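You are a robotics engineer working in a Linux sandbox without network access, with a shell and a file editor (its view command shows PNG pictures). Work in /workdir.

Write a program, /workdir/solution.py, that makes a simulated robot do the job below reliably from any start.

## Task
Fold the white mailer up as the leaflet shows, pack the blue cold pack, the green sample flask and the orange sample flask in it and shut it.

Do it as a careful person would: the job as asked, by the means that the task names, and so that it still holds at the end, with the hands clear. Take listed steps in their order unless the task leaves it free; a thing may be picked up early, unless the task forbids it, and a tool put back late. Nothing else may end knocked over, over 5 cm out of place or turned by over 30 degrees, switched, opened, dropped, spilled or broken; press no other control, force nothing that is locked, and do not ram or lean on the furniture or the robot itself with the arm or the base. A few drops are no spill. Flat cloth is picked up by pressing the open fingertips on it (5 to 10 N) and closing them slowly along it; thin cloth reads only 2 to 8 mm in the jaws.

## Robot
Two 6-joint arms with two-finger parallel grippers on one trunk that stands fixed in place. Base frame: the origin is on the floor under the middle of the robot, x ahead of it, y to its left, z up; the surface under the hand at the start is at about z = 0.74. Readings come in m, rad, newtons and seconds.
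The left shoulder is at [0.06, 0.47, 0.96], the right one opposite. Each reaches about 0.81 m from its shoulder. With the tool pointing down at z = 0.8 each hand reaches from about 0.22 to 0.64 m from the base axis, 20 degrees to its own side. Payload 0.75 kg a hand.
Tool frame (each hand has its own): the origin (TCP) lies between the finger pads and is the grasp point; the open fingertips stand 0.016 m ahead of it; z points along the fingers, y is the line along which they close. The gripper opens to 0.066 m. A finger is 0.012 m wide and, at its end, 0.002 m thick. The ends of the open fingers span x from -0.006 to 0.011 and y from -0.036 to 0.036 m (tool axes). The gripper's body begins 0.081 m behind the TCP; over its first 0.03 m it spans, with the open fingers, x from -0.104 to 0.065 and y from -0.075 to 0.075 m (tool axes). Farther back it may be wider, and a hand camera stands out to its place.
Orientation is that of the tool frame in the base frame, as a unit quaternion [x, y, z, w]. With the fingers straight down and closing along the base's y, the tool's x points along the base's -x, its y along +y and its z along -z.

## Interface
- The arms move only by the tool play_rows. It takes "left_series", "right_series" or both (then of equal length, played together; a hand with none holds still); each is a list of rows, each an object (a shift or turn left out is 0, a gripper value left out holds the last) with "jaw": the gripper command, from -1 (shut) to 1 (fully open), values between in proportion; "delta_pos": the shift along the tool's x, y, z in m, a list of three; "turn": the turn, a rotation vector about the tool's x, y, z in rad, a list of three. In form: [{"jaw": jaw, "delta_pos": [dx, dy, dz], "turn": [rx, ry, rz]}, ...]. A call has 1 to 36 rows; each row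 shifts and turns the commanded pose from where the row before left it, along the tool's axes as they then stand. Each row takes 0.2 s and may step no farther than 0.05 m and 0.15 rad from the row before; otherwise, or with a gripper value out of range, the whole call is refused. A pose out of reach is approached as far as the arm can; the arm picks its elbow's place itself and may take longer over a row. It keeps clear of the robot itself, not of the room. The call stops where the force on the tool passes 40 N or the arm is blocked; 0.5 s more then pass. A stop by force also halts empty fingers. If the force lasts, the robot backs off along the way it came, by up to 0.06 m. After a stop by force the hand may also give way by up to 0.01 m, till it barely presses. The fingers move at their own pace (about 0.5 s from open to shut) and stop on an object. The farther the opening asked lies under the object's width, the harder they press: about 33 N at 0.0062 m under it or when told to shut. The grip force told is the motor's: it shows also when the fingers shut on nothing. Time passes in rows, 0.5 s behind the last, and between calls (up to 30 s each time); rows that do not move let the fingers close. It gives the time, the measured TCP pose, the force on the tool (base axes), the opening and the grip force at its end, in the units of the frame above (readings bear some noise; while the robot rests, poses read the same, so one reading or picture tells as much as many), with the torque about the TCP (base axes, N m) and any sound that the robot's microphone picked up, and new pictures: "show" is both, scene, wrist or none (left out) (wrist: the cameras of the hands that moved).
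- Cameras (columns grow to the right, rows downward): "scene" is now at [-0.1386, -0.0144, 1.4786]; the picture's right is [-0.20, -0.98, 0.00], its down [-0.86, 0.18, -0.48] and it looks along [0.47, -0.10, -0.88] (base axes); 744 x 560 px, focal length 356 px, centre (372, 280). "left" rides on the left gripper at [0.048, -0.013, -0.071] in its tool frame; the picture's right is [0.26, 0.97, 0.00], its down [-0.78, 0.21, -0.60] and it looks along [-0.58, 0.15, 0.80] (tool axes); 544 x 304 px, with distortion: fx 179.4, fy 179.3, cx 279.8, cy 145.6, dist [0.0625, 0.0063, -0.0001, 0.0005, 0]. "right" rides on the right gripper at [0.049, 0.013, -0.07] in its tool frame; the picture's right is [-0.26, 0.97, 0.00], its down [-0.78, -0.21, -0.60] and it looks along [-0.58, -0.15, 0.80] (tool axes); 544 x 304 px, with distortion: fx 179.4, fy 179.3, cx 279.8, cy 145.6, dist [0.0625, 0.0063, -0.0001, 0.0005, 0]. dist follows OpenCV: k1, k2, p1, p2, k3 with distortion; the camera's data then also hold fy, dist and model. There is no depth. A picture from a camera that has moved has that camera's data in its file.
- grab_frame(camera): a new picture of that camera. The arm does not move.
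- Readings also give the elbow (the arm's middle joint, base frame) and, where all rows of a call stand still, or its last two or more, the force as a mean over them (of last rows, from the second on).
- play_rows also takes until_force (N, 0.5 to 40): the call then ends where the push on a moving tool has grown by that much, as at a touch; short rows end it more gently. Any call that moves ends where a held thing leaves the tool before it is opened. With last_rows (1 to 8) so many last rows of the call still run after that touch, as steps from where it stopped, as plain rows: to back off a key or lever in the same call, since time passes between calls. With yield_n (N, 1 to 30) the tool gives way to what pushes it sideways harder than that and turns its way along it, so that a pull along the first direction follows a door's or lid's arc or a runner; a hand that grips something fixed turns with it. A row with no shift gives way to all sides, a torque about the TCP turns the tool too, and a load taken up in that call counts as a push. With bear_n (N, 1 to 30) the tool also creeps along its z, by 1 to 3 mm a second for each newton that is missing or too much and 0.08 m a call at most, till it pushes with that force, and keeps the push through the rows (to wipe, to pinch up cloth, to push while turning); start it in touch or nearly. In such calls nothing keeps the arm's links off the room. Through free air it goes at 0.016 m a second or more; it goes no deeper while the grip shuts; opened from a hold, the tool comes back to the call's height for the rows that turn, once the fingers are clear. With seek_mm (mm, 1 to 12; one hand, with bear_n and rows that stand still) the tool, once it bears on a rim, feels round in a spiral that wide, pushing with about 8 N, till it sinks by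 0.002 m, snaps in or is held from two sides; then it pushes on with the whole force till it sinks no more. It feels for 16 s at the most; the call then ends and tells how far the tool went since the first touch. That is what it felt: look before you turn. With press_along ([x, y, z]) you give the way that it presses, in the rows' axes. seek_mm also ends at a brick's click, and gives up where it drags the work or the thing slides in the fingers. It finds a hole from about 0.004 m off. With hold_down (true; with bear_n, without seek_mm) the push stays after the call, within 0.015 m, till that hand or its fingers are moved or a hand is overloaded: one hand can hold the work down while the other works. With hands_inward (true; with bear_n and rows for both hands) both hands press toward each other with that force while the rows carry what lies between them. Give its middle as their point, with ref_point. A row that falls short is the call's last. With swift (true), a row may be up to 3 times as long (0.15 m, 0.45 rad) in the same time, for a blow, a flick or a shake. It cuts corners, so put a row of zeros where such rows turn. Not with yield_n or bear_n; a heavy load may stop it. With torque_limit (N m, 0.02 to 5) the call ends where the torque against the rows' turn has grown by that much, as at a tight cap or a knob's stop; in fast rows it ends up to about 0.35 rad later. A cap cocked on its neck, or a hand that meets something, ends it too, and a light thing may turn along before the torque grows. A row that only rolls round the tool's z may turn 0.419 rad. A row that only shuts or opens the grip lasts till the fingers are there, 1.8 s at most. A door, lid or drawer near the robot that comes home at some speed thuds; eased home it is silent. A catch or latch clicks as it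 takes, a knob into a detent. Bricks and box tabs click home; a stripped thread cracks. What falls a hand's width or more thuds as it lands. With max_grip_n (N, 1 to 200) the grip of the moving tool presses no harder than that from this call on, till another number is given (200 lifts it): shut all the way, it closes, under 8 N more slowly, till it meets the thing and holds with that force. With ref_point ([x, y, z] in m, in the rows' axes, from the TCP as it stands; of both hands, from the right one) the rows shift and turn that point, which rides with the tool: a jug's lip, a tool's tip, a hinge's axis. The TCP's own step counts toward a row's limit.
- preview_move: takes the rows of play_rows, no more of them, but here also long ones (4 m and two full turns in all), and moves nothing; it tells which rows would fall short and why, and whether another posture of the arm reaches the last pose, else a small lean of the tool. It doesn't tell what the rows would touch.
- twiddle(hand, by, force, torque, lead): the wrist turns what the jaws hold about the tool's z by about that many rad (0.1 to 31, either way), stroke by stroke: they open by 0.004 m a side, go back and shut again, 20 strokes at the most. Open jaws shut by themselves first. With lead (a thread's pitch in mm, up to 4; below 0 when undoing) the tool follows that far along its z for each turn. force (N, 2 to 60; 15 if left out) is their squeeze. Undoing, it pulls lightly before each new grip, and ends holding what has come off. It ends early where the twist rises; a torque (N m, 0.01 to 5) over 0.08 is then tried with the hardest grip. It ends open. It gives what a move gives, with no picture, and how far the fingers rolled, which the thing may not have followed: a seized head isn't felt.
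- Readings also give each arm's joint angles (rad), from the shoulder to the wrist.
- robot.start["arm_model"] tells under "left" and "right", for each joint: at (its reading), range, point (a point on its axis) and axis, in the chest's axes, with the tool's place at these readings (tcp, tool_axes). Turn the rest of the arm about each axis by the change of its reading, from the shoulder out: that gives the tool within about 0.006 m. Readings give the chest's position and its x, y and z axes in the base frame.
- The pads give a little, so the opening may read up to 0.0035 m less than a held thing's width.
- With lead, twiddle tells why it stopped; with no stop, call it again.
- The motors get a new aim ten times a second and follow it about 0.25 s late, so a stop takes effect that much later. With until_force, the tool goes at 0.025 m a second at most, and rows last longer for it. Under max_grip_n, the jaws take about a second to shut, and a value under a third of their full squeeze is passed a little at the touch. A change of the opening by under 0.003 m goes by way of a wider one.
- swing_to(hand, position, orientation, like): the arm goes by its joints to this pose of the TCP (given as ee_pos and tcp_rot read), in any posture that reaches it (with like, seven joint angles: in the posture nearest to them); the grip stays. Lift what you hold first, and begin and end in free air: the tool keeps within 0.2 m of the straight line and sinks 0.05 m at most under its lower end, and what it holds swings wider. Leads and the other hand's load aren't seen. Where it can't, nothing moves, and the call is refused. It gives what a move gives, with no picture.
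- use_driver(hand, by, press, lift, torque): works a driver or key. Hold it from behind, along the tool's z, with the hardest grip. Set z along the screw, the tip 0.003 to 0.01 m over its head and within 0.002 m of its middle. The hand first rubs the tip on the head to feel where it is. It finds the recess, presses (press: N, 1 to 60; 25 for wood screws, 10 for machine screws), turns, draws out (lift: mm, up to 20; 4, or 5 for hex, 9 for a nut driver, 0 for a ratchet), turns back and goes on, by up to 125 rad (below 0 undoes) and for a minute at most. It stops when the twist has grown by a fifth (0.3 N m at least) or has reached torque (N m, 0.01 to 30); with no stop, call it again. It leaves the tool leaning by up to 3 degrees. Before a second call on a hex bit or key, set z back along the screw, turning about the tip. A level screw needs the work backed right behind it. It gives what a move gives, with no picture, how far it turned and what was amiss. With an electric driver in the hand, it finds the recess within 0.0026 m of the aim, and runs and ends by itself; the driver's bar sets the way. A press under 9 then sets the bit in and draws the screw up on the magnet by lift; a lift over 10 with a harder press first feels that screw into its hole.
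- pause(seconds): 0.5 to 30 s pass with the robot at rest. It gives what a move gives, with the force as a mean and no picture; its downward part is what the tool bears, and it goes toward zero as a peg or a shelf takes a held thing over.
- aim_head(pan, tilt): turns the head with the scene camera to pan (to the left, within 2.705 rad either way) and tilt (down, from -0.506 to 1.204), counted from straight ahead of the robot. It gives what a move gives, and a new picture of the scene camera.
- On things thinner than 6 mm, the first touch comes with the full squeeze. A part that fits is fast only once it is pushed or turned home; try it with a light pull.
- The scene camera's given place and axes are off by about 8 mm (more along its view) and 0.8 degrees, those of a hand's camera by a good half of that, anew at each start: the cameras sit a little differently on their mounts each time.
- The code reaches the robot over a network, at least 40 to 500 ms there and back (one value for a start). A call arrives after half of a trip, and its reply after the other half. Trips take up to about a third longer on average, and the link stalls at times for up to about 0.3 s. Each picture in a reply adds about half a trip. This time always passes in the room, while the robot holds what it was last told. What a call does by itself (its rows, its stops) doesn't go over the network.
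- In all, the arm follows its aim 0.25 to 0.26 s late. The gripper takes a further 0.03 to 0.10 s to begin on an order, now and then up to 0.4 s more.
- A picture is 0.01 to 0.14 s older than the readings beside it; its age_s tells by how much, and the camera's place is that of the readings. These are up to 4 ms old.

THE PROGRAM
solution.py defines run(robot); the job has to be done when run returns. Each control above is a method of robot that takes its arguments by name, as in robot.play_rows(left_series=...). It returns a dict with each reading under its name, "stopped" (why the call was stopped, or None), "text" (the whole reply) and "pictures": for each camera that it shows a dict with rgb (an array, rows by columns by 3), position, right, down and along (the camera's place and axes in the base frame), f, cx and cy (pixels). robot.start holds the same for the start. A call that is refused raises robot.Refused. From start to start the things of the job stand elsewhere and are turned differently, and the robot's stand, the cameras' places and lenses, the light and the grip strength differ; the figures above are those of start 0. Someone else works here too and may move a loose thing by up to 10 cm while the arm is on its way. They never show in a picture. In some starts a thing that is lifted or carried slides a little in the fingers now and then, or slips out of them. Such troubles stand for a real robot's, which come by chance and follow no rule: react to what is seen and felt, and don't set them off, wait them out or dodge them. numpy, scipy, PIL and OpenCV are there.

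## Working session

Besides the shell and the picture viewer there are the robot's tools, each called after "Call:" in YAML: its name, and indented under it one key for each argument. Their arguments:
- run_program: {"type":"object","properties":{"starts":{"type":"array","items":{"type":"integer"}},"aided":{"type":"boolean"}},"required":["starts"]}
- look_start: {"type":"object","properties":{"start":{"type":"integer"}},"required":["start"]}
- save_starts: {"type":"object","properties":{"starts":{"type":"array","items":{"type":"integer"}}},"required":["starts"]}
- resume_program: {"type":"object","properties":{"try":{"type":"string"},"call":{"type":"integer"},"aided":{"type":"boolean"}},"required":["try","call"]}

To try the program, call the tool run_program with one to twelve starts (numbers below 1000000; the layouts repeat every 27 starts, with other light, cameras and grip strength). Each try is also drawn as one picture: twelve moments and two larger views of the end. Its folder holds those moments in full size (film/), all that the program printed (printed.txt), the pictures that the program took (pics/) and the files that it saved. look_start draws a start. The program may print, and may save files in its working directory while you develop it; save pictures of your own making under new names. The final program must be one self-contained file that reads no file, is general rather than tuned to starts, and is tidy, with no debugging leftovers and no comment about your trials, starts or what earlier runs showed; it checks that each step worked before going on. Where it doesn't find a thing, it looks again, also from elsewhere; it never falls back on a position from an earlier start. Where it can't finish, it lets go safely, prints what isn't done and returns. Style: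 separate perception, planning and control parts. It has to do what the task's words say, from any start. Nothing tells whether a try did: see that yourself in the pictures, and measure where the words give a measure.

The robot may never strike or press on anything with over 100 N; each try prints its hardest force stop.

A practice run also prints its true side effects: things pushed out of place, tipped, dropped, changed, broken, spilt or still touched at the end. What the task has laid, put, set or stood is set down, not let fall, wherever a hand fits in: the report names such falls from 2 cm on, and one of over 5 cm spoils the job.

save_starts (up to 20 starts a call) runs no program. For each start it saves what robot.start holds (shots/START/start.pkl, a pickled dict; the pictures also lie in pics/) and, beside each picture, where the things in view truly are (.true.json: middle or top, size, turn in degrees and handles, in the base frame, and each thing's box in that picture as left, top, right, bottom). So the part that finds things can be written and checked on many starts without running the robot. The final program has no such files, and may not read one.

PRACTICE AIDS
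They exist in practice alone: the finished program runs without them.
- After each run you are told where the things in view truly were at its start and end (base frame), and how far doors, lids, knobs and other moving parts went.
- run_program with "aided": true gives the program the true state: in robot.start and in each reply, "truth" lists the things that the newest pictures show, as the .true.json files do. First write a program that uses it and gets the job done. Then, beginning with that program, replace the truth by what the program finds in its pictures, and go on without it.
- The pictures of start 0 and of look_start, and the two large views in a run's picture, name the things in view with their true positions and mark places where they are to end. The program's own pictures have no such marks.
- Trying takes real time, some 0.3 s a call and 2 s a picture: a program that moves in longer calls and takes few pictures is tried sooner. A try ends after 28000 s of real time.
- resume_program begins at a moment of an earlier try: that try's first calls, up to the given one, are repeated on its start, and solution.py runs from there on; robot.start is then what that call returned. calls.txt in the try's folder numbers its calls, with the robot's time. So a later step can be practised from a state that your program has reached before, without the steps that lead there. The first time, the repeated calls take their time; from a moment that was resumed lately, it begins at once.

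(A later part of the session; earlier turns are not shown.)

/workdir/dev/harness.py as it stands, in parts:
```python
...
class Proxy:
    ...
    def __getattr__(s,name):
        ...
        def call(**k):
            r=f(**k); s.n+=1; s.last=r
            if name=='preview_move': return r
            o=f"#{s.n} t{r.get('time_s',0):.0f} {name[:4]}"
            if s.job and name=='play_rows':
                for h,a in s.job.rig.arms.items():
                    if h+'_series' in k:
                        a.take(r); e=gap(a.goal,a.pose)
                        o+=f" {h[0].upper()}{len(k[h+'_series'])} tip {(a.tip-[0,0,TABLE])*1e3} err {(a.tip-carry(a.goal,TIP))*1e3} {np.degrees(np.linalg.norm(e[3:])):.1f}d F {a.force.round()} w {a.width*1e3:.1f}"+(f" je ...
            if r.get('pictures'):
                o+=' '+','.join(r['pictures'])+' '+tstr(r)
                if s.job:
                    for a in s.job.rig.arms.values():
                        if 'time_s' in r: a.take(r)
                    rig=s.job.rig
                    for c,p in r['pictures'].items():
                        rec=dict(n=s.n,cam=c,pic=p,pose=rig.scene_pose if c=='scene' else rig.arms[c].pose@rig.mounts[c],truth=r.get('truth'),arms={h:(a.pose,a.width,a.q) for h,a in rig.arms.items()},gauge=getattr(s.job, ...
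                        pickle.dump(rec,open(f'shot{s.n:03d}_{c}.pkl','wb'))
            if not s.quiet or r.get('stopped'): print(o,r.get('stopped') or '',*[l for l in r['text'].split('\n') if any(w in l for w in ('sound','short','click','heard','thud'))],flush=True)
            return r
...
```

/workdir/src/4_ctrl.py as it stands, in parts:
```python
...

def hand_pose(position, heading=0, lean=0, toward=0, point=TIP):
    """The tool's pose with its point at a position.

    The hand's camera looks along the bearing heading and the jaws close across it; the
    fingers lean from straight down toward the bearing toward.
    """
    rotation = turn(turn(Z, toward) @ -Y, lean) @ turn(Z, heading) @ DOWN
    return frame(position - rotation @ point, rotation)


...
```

View /workdir/tmp/m1.png

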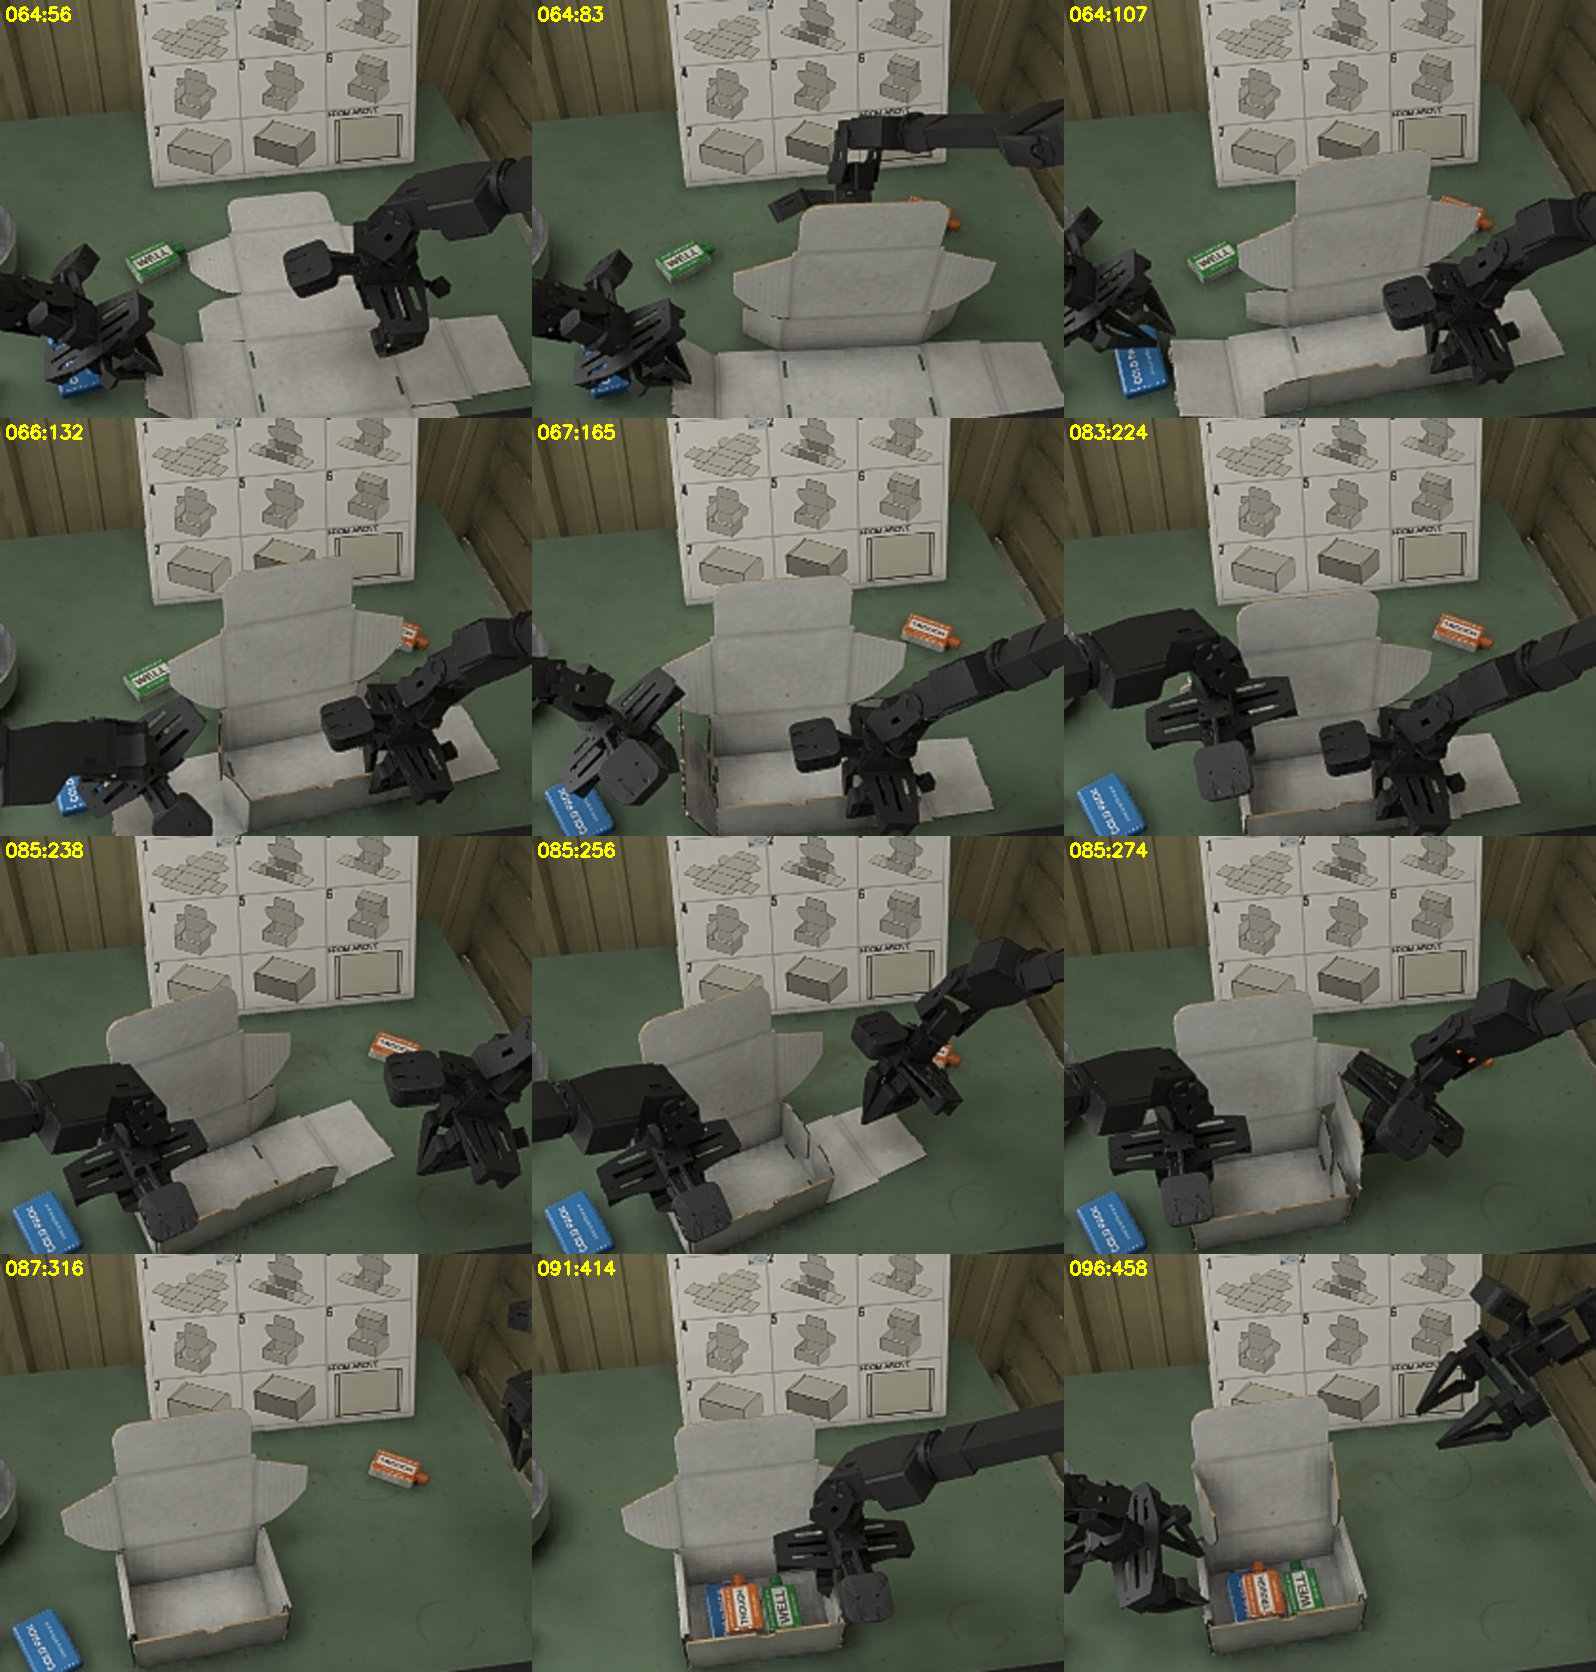

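```bash
cd /workdir; cat > tmp/m2.py <<'E'
import pickle,cv2,numpy as np
T=[]
for s in range(27):
    p=pickle.load(open(f'/workdir/shots/{s}/start.pkl','rb'))['pictures']['scene']; im=p['rgb'][130:400,230:590].copy()
    cv2.putText(im,f"{s} f{p['f']:.0f}",(5,20),0,.6,(255,255,0),2); T.append(cv2.resize(im,None,fx=.8,fy=.8,interpolation=cv2.INTER_AREA))
    if s%3==0: print(s,np.round(p['position'],3),np.round(p['along'],2),p['rgb'].shape)
while len(T)%6: T.append(T[0]*0)
cv2.imwrite('/workdir/tmp/m1.png',np.vstack([np.hstack(T[i:i+6]) for i in range(0,len(T),6)])[...,::-1])
E
python3 tmp/m2.py
```

```text
0 [-0.139 -0.014  1.479] [ 0.47 -0.1  -0.88] (560, 744, 3)
3 [-0.132 -0.003  1.483] [ 0.53 -0.02 -0.85] (560, 744, 3)
6 [-0.14  -0.032  1.482] [ 0.47 -0.22 -0.85] (560, 744, 3)
9 [-0.136 -0.005  1.48 ] [ 0.49 -0.04 -0.87] (560, 744, 3)
12 [-0.135 -0.011  1.481] [ 0.5  -0.08 -0.86] (560, 744, 3)
15 [-0.122  0.003  1.496] [ 0.66  0.02 -0.75] (560, 744, 3)
18 [-0.125  0.003  1.491] [ 0.62  0.02 -0.79] (560, 744, 3)
21 [-0.136 -0.028  1.486] [ 0.52 -0.2  -0.83] (560, 744, 3)
24 [-0.14  -0.025  1.48 ] [ 0.47 -0.17 -0.87] (560, 744, 3)
```

View /workdir/tmp/m1.png

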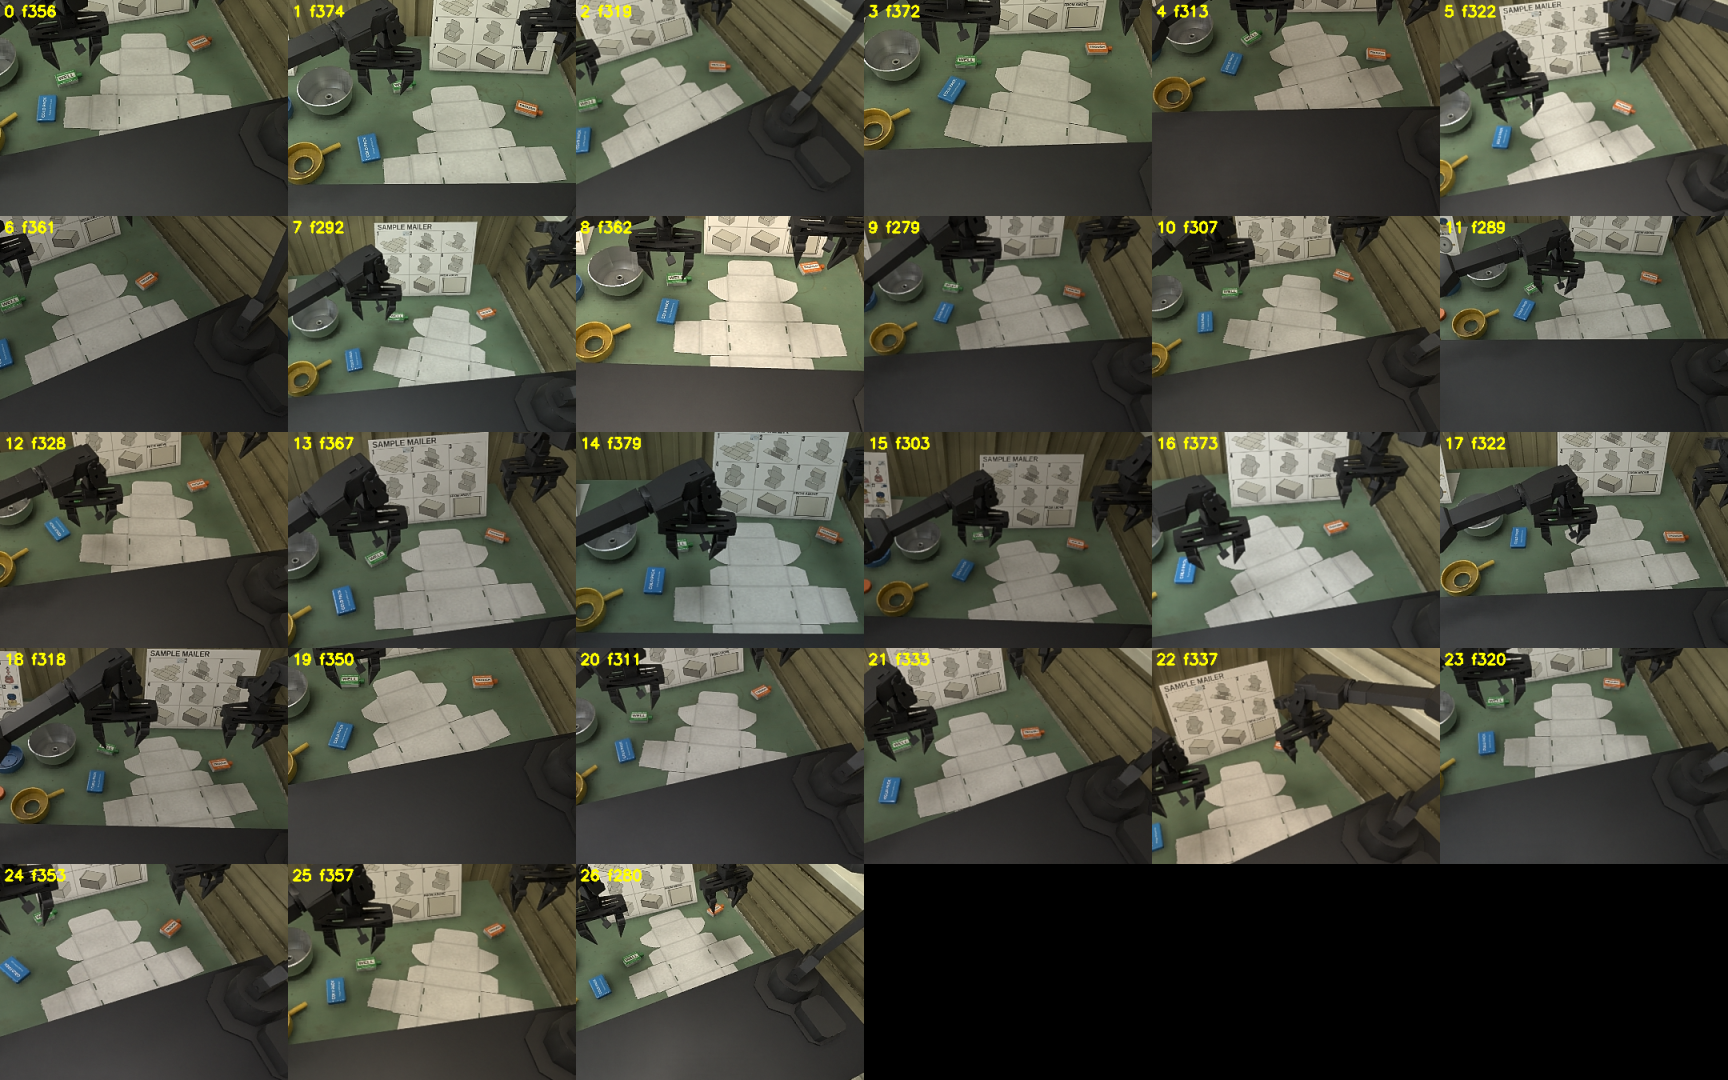

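```bash
cd /workdir; wc -l src/* dev/*; cat src/0_head.py src/1_model.py
```

```text
    88 src/0_head.py
   100 src/1_model.py
   205 src/2_percept.py
    76 src/3_kin.py
   198 src/4_ctrl.py
    16 src/5_plan.py
    36 src/6_job.py
    64 dev/design.py
    33 dev/dry.py
    55 dev/exp_lib.py
    52 dev/fingfit.py
    47 dev/flatfit.py
   266 dev/harness.py
    23 dev/kin.py
     1 dev/l.sh
    17 dev/lib0.py
     4 dev/mk.sh
    19 dev/mont.py
    14 dev/off.py
   563 dev/steps.py
  1877 total
"""Fold the white mailer, pack the cold pack and both flasks into it, and shut it.

Parts: geometry, the mailer's model, perception, kinematics, control, planning, and the job.
Lengths are metres and angles of creases and turns are degrees. Poses are 4 x 4 matrices.
The mailer's own frame lies on the table under the middle of its floor: u points to the
lid, v to the left and w up.
"""
import re

import cv2
import numpy as np
from scipy import ndimage, optimize
from scipy.spatial.transform import Rotation

TABLE = 0.74
HANDS = ("left", "right")
MM = 0.001


class Trouble(Exception):
    """A step of the job that could not be done."""


# ----------------------------------------------------------------------------------------
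# Geometry
# ----------------------------------------------------------------------------------------

X, Y, Z = np.eye(3)


def unit(v):
    v = np.asarray(v, float)
    return v / np.linalg.norm(v, axis=-1, keepdims=True)


def from_rotvec(v):
    return cv2.Rodrigues(np.asarray(v, float))[0]


def to_rotvec(matrix):
    return Rotation.from_matrix(matrix).as_rotvec()


def turn(axis, degrees):
    return from_rotvec(np.asarray(axis, float) * np.radians(degrees))


def frame(position=(0, 0, 0), rotation=np.eye(3)):
    pose = np.eye(4)
    pose[:3, :3], pose[:3, 3] = rotation, position
    return pose


def inverse(pose):
    return frame(-pose[:3, :3].T @ pose[:3, 3], pose[:3, :3].T)


def carry(pose, points):
    return np.asarray(points, float) @ pose[:3, :3].T + pose[:3, 3]


def shifted(pose, by):
    return frame(pose[:3, 3] + by, pose[:3, :3])


def nudged(pose, step):
    """The pose shifted by step[:3] and turned about its own origin by step[3:]."""
    return frame(pose[:3, 3] + step[:3], from_rotvec(step[3:]) @ pose[:3, :3])


def about(point, axis, degrees):
    """The motion that turns about an axis through a point."""
    rotation = turn(axis, degrees)
    return frame(point - rotation @ point, rotation)


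def gap(start, end):
    """The step that nudges start to end."""
    return np.r_[end[:3, 3] - start[:3, 3], to_rotvec(end[:3, :3] @ start[:3, :3].T)]


def on_table(place):
    """The pose of a place (x, y, yaw) on the table."""
    return frame([place[0], place[1], TABLE], turn(Z, place[2]))


def wrap(degrees, period=360):
    return (degrees + period / 2) % period - period / 2


# ----------------------------------------------------------------------------------------
# The mailer's model
# ----------------------------------------------------------------------------------------

CARD = 3 * MM

# The left half of the flat blank's outline as (u, v) in mm; None marks a slit between panels.
HALF_OUTLINE = [
    (316.5, 0), (316.5, 58), (314, 68), (308, 74), (299, 76.5), (249, 77.5), (249, 82), (241, 82),
    (220, 146.5), (185, 146.5), (172, 141), (160, 132), (150, 121), (143, 110), (138, 97), (136, 82), None,
    (131, 90), (131, 121), (117, 144.5), (66, 144.5), None,
    (60, 150), (60, 168), (56.5, 170), (56, 175), (53, 248.5),
    (-53, 248.5), (-56, 175), (-56.5, 170), (-60, 168), (-60, 150), None,
    (-66, 144.5), (-117, 144.5), (-131, 121), (-131, 90), (-134, 90), (-134, 15)]


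def flat_polygon():
    half = np.array([corner for corner in HALF_OUTLINE if corner]) * MM
    return np.vstack([half, half[::-1] * [1, -1]])


def flat_edges(spacing=4):
    """Points along the flat blank's upper rim, with the rim's outward normals."""
    points, normals = [], []
    for start, end in zip(HALF_OUTLINE, HALF_OUTLINE[1:]):
        if start is None or end is None or np.hypot(*np.subtract(end, start)) < 6:
            continue
        along = np.subtract(end, start)
        count = int(max(1, np.hypot(*along) // spacing))
        for share in (np.arange(count) + 0.5) / count:
            u, v = start + share * along
            for side in (1, -1):
                points.append([u * MM, side * v * MM, CARD - 0.2 * MM])
                normals.append(unit([along[1], -side * along[0], 0]))
    return np.array(points), np.array(normals)


def mirrored(corners):
    return corners + [(u, -v) for u, v in corners[::-1]]


def lay_out_panels():
    """Each panel's parent, its outline in the flat blank, and the way it extends from its crease.

    An outline begins and ends on the panel's crease. Parents come before their children.
    """
    panels = {"floor": (None, mirrored([(-59, 93), (59, 93)]), None),
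              "front": ("floor", mirrored([(-59, 90), (-134, 90)]), -X),
              "back": ("floor", mirrored([(59, 90), (134, 90)]), X),
              "lid": ("back", mirrored([(134, 82), (249, 82)]), X),
              "flap": ("lid", mirrored([(249, 77.5), (299, 76.5), (308, 74), (314, 68), (316.5, 58)]), X)}
    ear = [(62, 90), (62, 141), (66, 144.5), (117, 144.5), (131, 121), (131, 90)]
    wing = [(136, 82), (138, 97), (143, 110), (150, 121), (160, 132), (172, 141), (185, 146.5), (220, 146.5), (241, 82)]
    for side, sign in SIDES.items():
        for name, parent, outline in (
                ("front ear", "front", [(-u, v) for u, v in ear]), ("back ear", "back", ear), ("wing", "lid", wing),
                ("outer", "floor", [(-60, 93), (-60, 168), (60, 168), (60, 93)]),
                ("top", side + " outer", [(-56.5, 168), (-56, 175), (56, 175), (56.5, 168)]),
                ("inner", side + " top", [(-56, 175), (-53, 248.5), (53, 248.5), (56, 175)])):
            panels[f"{side} {name}"] = (parent, [(u, sign * v) for u, v in outline], sign * Y)
    return {name: (parent, np.array(outline) * MM, way) for name, (parent, outline, way) in panels.items()}


SIDES = {"left": 1, "right": -1}
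PANELS = lay_out_panels()


class Mailer:
    """The mailer's state: its place (x, y, yaw) on the table and how far each crease is folded."""

    def __init__(self, place, folds=()):
        self.place = np.array(place, float)
        self.folds = {**dict.fromkeys(list(PANELS)[1:], 0.0), **dict(folds)}

    def with_folds(self, folds):
        return Mailer(self.place, {**self.folds, **folds})

    def pose(self, panel="floor"):
        """The pose that carries a panel's points from the flat blank to where they are."""
        parent, outline, way = PANELS[panel]
        if parent is None:
            return on_table(self.place)
        return self.pose(parent) @ about([*outline[0], CARD / 2], np.cross(way, Z), self.folds[panel])

    def point(self, u, v, w=0, panel="floor"):
        """Where a point of a panel is, given in mm in the flat blank."""
        return carry(self.pose(panel), np.array([u, v, w]) * MM)

    def distance(self, panel, points):
        """About how far points are from a panel; negative inside it."""
        local = carry(inverse(self.pose(panel)), points)
        outline = PANELS[panel][1]
        along = unit(np.roll(outline, -1, 0) - outline)
        normals = along[:, ::-1] * [1, -1]
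        normals *= np.sign(((outline - outline.mean(0)) * normals).sum(1))[:, None]
        beside = (local[:, :2] @ normals.T - (outline * normals).sum(1)).max(1)
        above = abs(local[:, 2] - CARD / 2) - CARD / 2
        return np.hypot(np.maximum(beside, 0), np.maximum(above, 0)) + np.minimum(np.maximum(beside, above), 0)
```

```bash
cd /workdir; cat src/2_percept.py
```

```text
# ----------------------------------------------------------------------------------------
# Perception
# ----------------------------------------------------------------------------------------

def told_pose(picture):
    axes = np.stack([picture["right"], picture["down"], picture["along"]], 1)
    return frame(picture["position"], Rotation.from_matrix(axes).as_matrix())


class View:
    """A picture together with the pose of the camera that took it."""

    def __init__(self, picture, pose):
        self.picture, self.pose = picture, pose
        self.rgb = picture["rgb"].astype(np.float32)
        self.pale = cv2.GaussianBlur(self.rgb.min(2), (0, 0), 0.7)

    def project(self, points, pose=None):
        picture = self.picture
        seen = carry(inverse(self.pose if pose is None else pose), points)
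        depth = np.maximum(seen[..., 2], 1e-3)
        x, y = seen[..., 0] / depth, seen[..., 1] / depth
        k1, k2, p1, p2 = picture.get("dist", np.zeros(5))[:4]
        r2 = np.minimum(x * x + y * y, 9)
        gain = 1 + k1 * r2 + k2 * r2 * r2
        column = x * gain + 2 * p1 * x * y + p2 * (r2 + 2 * x * x)
        row = y * gain + p1 * (r2 + 2 * y * y) + 2 * p2 * x * y
        return np.stack([picture["cx"] + picture["f"] * column - 0.5,
                         picture["cy"] + picture.get("fy", picture["f"]) * row - 0.5], -1)

    def from_above(self, xs, ys, height):
        """The picture laid on a level plane, with rows along xs and columns along ys."""
        grid = np.stack(np.meshgrid(xs, ys, [height], indexing="ij"), -1)[:, :, 0]
        pixels = self.project(grid).astype(np.float32)
        return cv2.remap(self.rgb, pixels[..., 0], pixels[..., 1], cv2.INTER_LINEAR)


def sample(image, pixels):
    return ndimage.map_coordinates(image, [pixels[..., 1], pixels[..., 0]], order=1, cval=np.nan)


def best_offsets(strength, offsets, reach):
    """Per row of edge strengths, the offset of the best edge near the middle and its strength."""
    best = np.clip(np.argmax(strength * np.exp(-0.5 * (offsets / reach) ** 2), 1), 1, len(offsets) - 2)
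    before, at, after = (strength[np.arange(len(best)), best + i] for i in (-1, 0, 1))
    bend = before - 2 * at + after
    fine = np.clip(0.5 * (before - after) / np.where(bend < 0, bend, -np.inf), -1, 1)
    return offsets[best] + fine * (offsets[1] - offsets[0]), at


def fit_edges(project, state, spread, measure, reaches):
    """Fit a state so that the points project(state) fall on edges, in searches that narrow.

    measure(state, reach) gives the edges' pixels, their normals and which of them were found.
    Returns the state, what the edges tell about it (an inverse covariance) and how many fit.
    """
    prior, start = np.diag(1 / np.square(spread)), state
    for reach in reaches:
        edges, normals, found = measure(state, reach)
        scale = max(0.5, reach / 5)
        for _ in range(3):
            pixels = project(state)
            miss = ((edges - pixels) * normals).sum(1)
            slopes = np.stack([((project(state + step) - pixels) * normals).sum(1) / step.sum()
                               for step in np.diag(spread) * 1e-3], 1)
            weight = found / (scale ** 2 + miss ** 2) / 4
            knowledge = slopes.T @ (weight[:, None] * slopes)
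            state = state + np.linalg.solve(knowledge + prior, slopes.T @ (weight * miss) - prior @ (state - start))
    return state, knowledge, int((found & (abs(miss) < 1)).sum())


def image_normals(view, points, tangents, outward, pose=None):
    """The pixels of points on edges, and the edges' normals in the picture on the outward side."""
    pixels = view.project(points, pose)
    along = unit(view.project(points + MM * tangents, pose) - pixels + 1e-9)
    normals = np.stack([along[:, 1], -along[:, 0]], 1)
    side = ((view.project(points + MM * outward, pose) - pixels) * normals).sum(1)
    return pixels, normals * np.where(side < 0, -1, 1)[:, None]


# The corners of a finger in the tool's frame, with y counted from its pad.
FINGER_OUTLINE = [((0.0174, 0.0205, -0.025), (0.0088, 0.0024, 0.017), 14, X),
                  ((0.0088, 0.0001, 0.017), (-0.0009, 0.0001, 0.0169), 6, Z),
                  ((-0.0009, 0.0001, 0.0169), (-0.0194, 0.0052, -0.035), 14, -X)]
OPENING = 0.066


def find_mount(picture, told):
    """A hand camera's true pose in the tool's frame, from where it sees the open fingers."""
    points, tangents, signs = [], [], []
    for side in (1, -1):
        for start, end, count, _ in FINGER_OUTLINE:
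            start, end = (np.add(corner, OPENING / 2 * Y) * [1, side, 1] for corner in (start, end))
            shares = np.linspace(0.08, 0.94, count) if count > 6 else np.linspace(0.2, 0.8, count)
            points += [start + share * (end - start) for share in shares]
            tangents += [unit(end - start)] * count
            signs += [side] * count
    points, tangents, signs = np.array(points), np.array(tangents), np.array(signs)
    view = View(picture, told)

    def outline(step):
        pixels = view.project(points, nudged(told, step))
        along = unit(view.project(points + MM * tangents, nudged(told, step)) - pixels)
        return pixels, np.stack([-along[:, 1], along[:, 0]], 1) * signs[:, None]

    def measure(step, reach):
        pixels, normals = outline(step)
        offsets = np.arange(-reach - 1, reach + 1.1, 0.5)
        line = sample(sharp, pixels[:, None] + offsets[:, None] * normals[:, None])
        offset, strength = best_offsets(np.nan_to_num(line[:, 4:] - line[:, :-4]), offsets[2:-2], np.inf)
        return pixels + offset[:, None] * normals, normals, strength > 15

    sharp = cv2.GaussianBlur(view.rgb[..., 1], (0, 0), 0.7)
    soft = np.log(cv2.GaussianBlur(view.rgb[..., 1], (0, 0), 1.5) + 15)
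    steps = np.arange(-0.016, 0.0161, 0.0016)
    shifts = np.stack(np.meshgrid(steps, steps, steps), -1).reshape(-1, 3)
    pixels, normals = view.project(points - shifts[:, None]), outline(np.zeros(6))[1]
    contrast = np.nan_to_num(sample(soft, pixels + 3 * normals) - sample(soft, pixels - 3 * normals))
    score = np.minimum(contrast, 0.5).mean(1) - np.square(shifts / 0.087).sum(1)
    step = np.r_[shifts[np.argmax(score)], 0, 0, 0]
    step = fit_edges(lambda step: view.project(points, nudged(told, step)), step,
                     [0.01] * 3 + [0.01] * 3, measure, (6, 4, 3, 2))[0]
    return nudged(told, step)


def spot_blank(view):
    """The flat blank's rough place (x, y, yaw) and how well it matches, from a view of the table."""
    cell = 4 * MM
    xs, ys = np.arange(-0.2, 0.9, cell), np.arange(-0.8, 0.6, cell)
    top = view.from_above(xs, ys, TABLE + CARD)
    pale, bright = top.min(2), top.max(2)
    work = np.ix_((xs > 0.22) & (xs < 0.64), abs(ys + 0.15) < 0.4)
    white = np.percentile(pale[work], 90)
    card = (pale > 0.68 * white) & (pale > 0.75 * bright)
    evidence = np.where(card, 1, np.where(bright > 0.4 * white, -1, 0)).astype(np.float32)
    half, best = 88, (-np.inf, None)
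    for yaw in range(-60, 61, 3):
        corners = flat_polygon() @ turn(Z, yaw)[:2, :2].T / cell + half
        inside = cv2.fillPoly(np.zeros((2 * half + 1,) * 2, np.float32), [np.int32(corners[:, ::-1].round())], 1)
        pattern = 2 * inside - cv2.dilate(inside, np.ones((13, 13)))
        score = cv2.matchTemplate(evidence, pattern, cv2.TM_CCORR) / abs(pattern).sum()
        row, column = np.unravel_index(score.argmax(), score.shape)
        if score[row, column] > best[0]:
            best = score[row, column], np.array([xs[row + half], ys[column + half], yaw])
    return best[1], best[0]


def sight_on_blank(view, place, reaches):
    """The camera's pose as the flat blank's outline shows it: pose, inverse covariance, edge count."""
    points, outward = flat_edges()
    points, outward = carry(on_table(place), points), outward @ turn(Z, place[2]).T
    white, bright = np.percentile(view.pale, 97), view.rgb.max(2)

    def measure(step, reach):
        pixels, normals = image_normals(view, points, np.cross(outward, Z), outward, nudged(view.pose, step))
        offsets = np.arange(-reach - 3, reach + 3.1, 0.5)
        lines = pixels[:, None] + offsets[:, None] * normals[:, None]
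        pale = sample(view.pale, lines)
        card_on_table = (pale[:, :-12] > 0.55 * white) & (sample(bright, lines)[:, 12:] > 0.36 * white)
        drop = np.nan_to_num((pale[:, 4:-8] - pale[:, 8:-4]) * card_on_table)
        offset, strength = best_offsets(drop, offsets[6:-6], reach)
        return pixels + offset[:, None] * normals, normals, strength > 0.1 * white

    step, knowledge, count = fit_edges(lambda step: view.project(points, nudged(view.pose, step)), np.zeros(6),
                                       [0.008] * 3 + [0.05] * 3, measure, reaches)
    return nudged(view.pose, step), knowledge, count


class Survey:
    """Finds both arms' errors, the scene camera's pose and the blank's place from sights on the blank."""

    def __init__(self, chains, mounts, scene_pose, place):
        self.chains, self.mounts, self.told_scene, self.first_place = chains, mounts, scene_pose, place
        self.place, self.scene_pose, self.sights = place, scene_pose, []
        arm = Chain.ERROR_SPREAD
        self.spread = np.r_[0.05, 0.05, 10, [0.008] * 3, [0.014] * 3, arm, arm]
        self.state = np.zeros(len(self.spread))

    def add(self, camera, q, pose, knowledge):
        """Take in a camera's pose that was sighted with the blank at its present estimate."""
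        play = np.zeros(6) if camera == "scene" else np.square([0.9 * MM] * 3 + [0.004] * 3)
        covariance = np.linalg.inv(knowledge + np.eye(6)) + np.diag(play)
        weights = np.linalg.cholesky(np.linalg.inv(covariance)).T
        self.sights.append((camera, q, inverse(on_table(self.place)) @ pose, weights))
        self.state = optimize.least_squares(self.misses, self.state, loss="soft_l1", f_scale=2).x
        self.place, self.scene_pose, errors = self._unpack(self.state)
        for hand in HANDS:
            self.chains[hand].error = errors[hand]

    def _unpack(self, state):
        values = state * self.spread
        errors = dict(zip(HANDS, np.split(values[9:], 2)))
        return self.first_place + values[:3], nudged(self.told_scene, values[3:9]), errors

    def misses(self, state):
        place, scene_pose, errors = self._unpack(state)
        misses = [state]
        for camera, q, relative, weights in self.sights:
            pose = scene_pose
            if camera != "scene":
                pose = self.chains[camera].true_pose(q, errors[camera]) @ self.mounts[camera]
            misses.append(weights @ gap(on_table(place) @ relative, pose))
        return np.concatenate(misses)
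```

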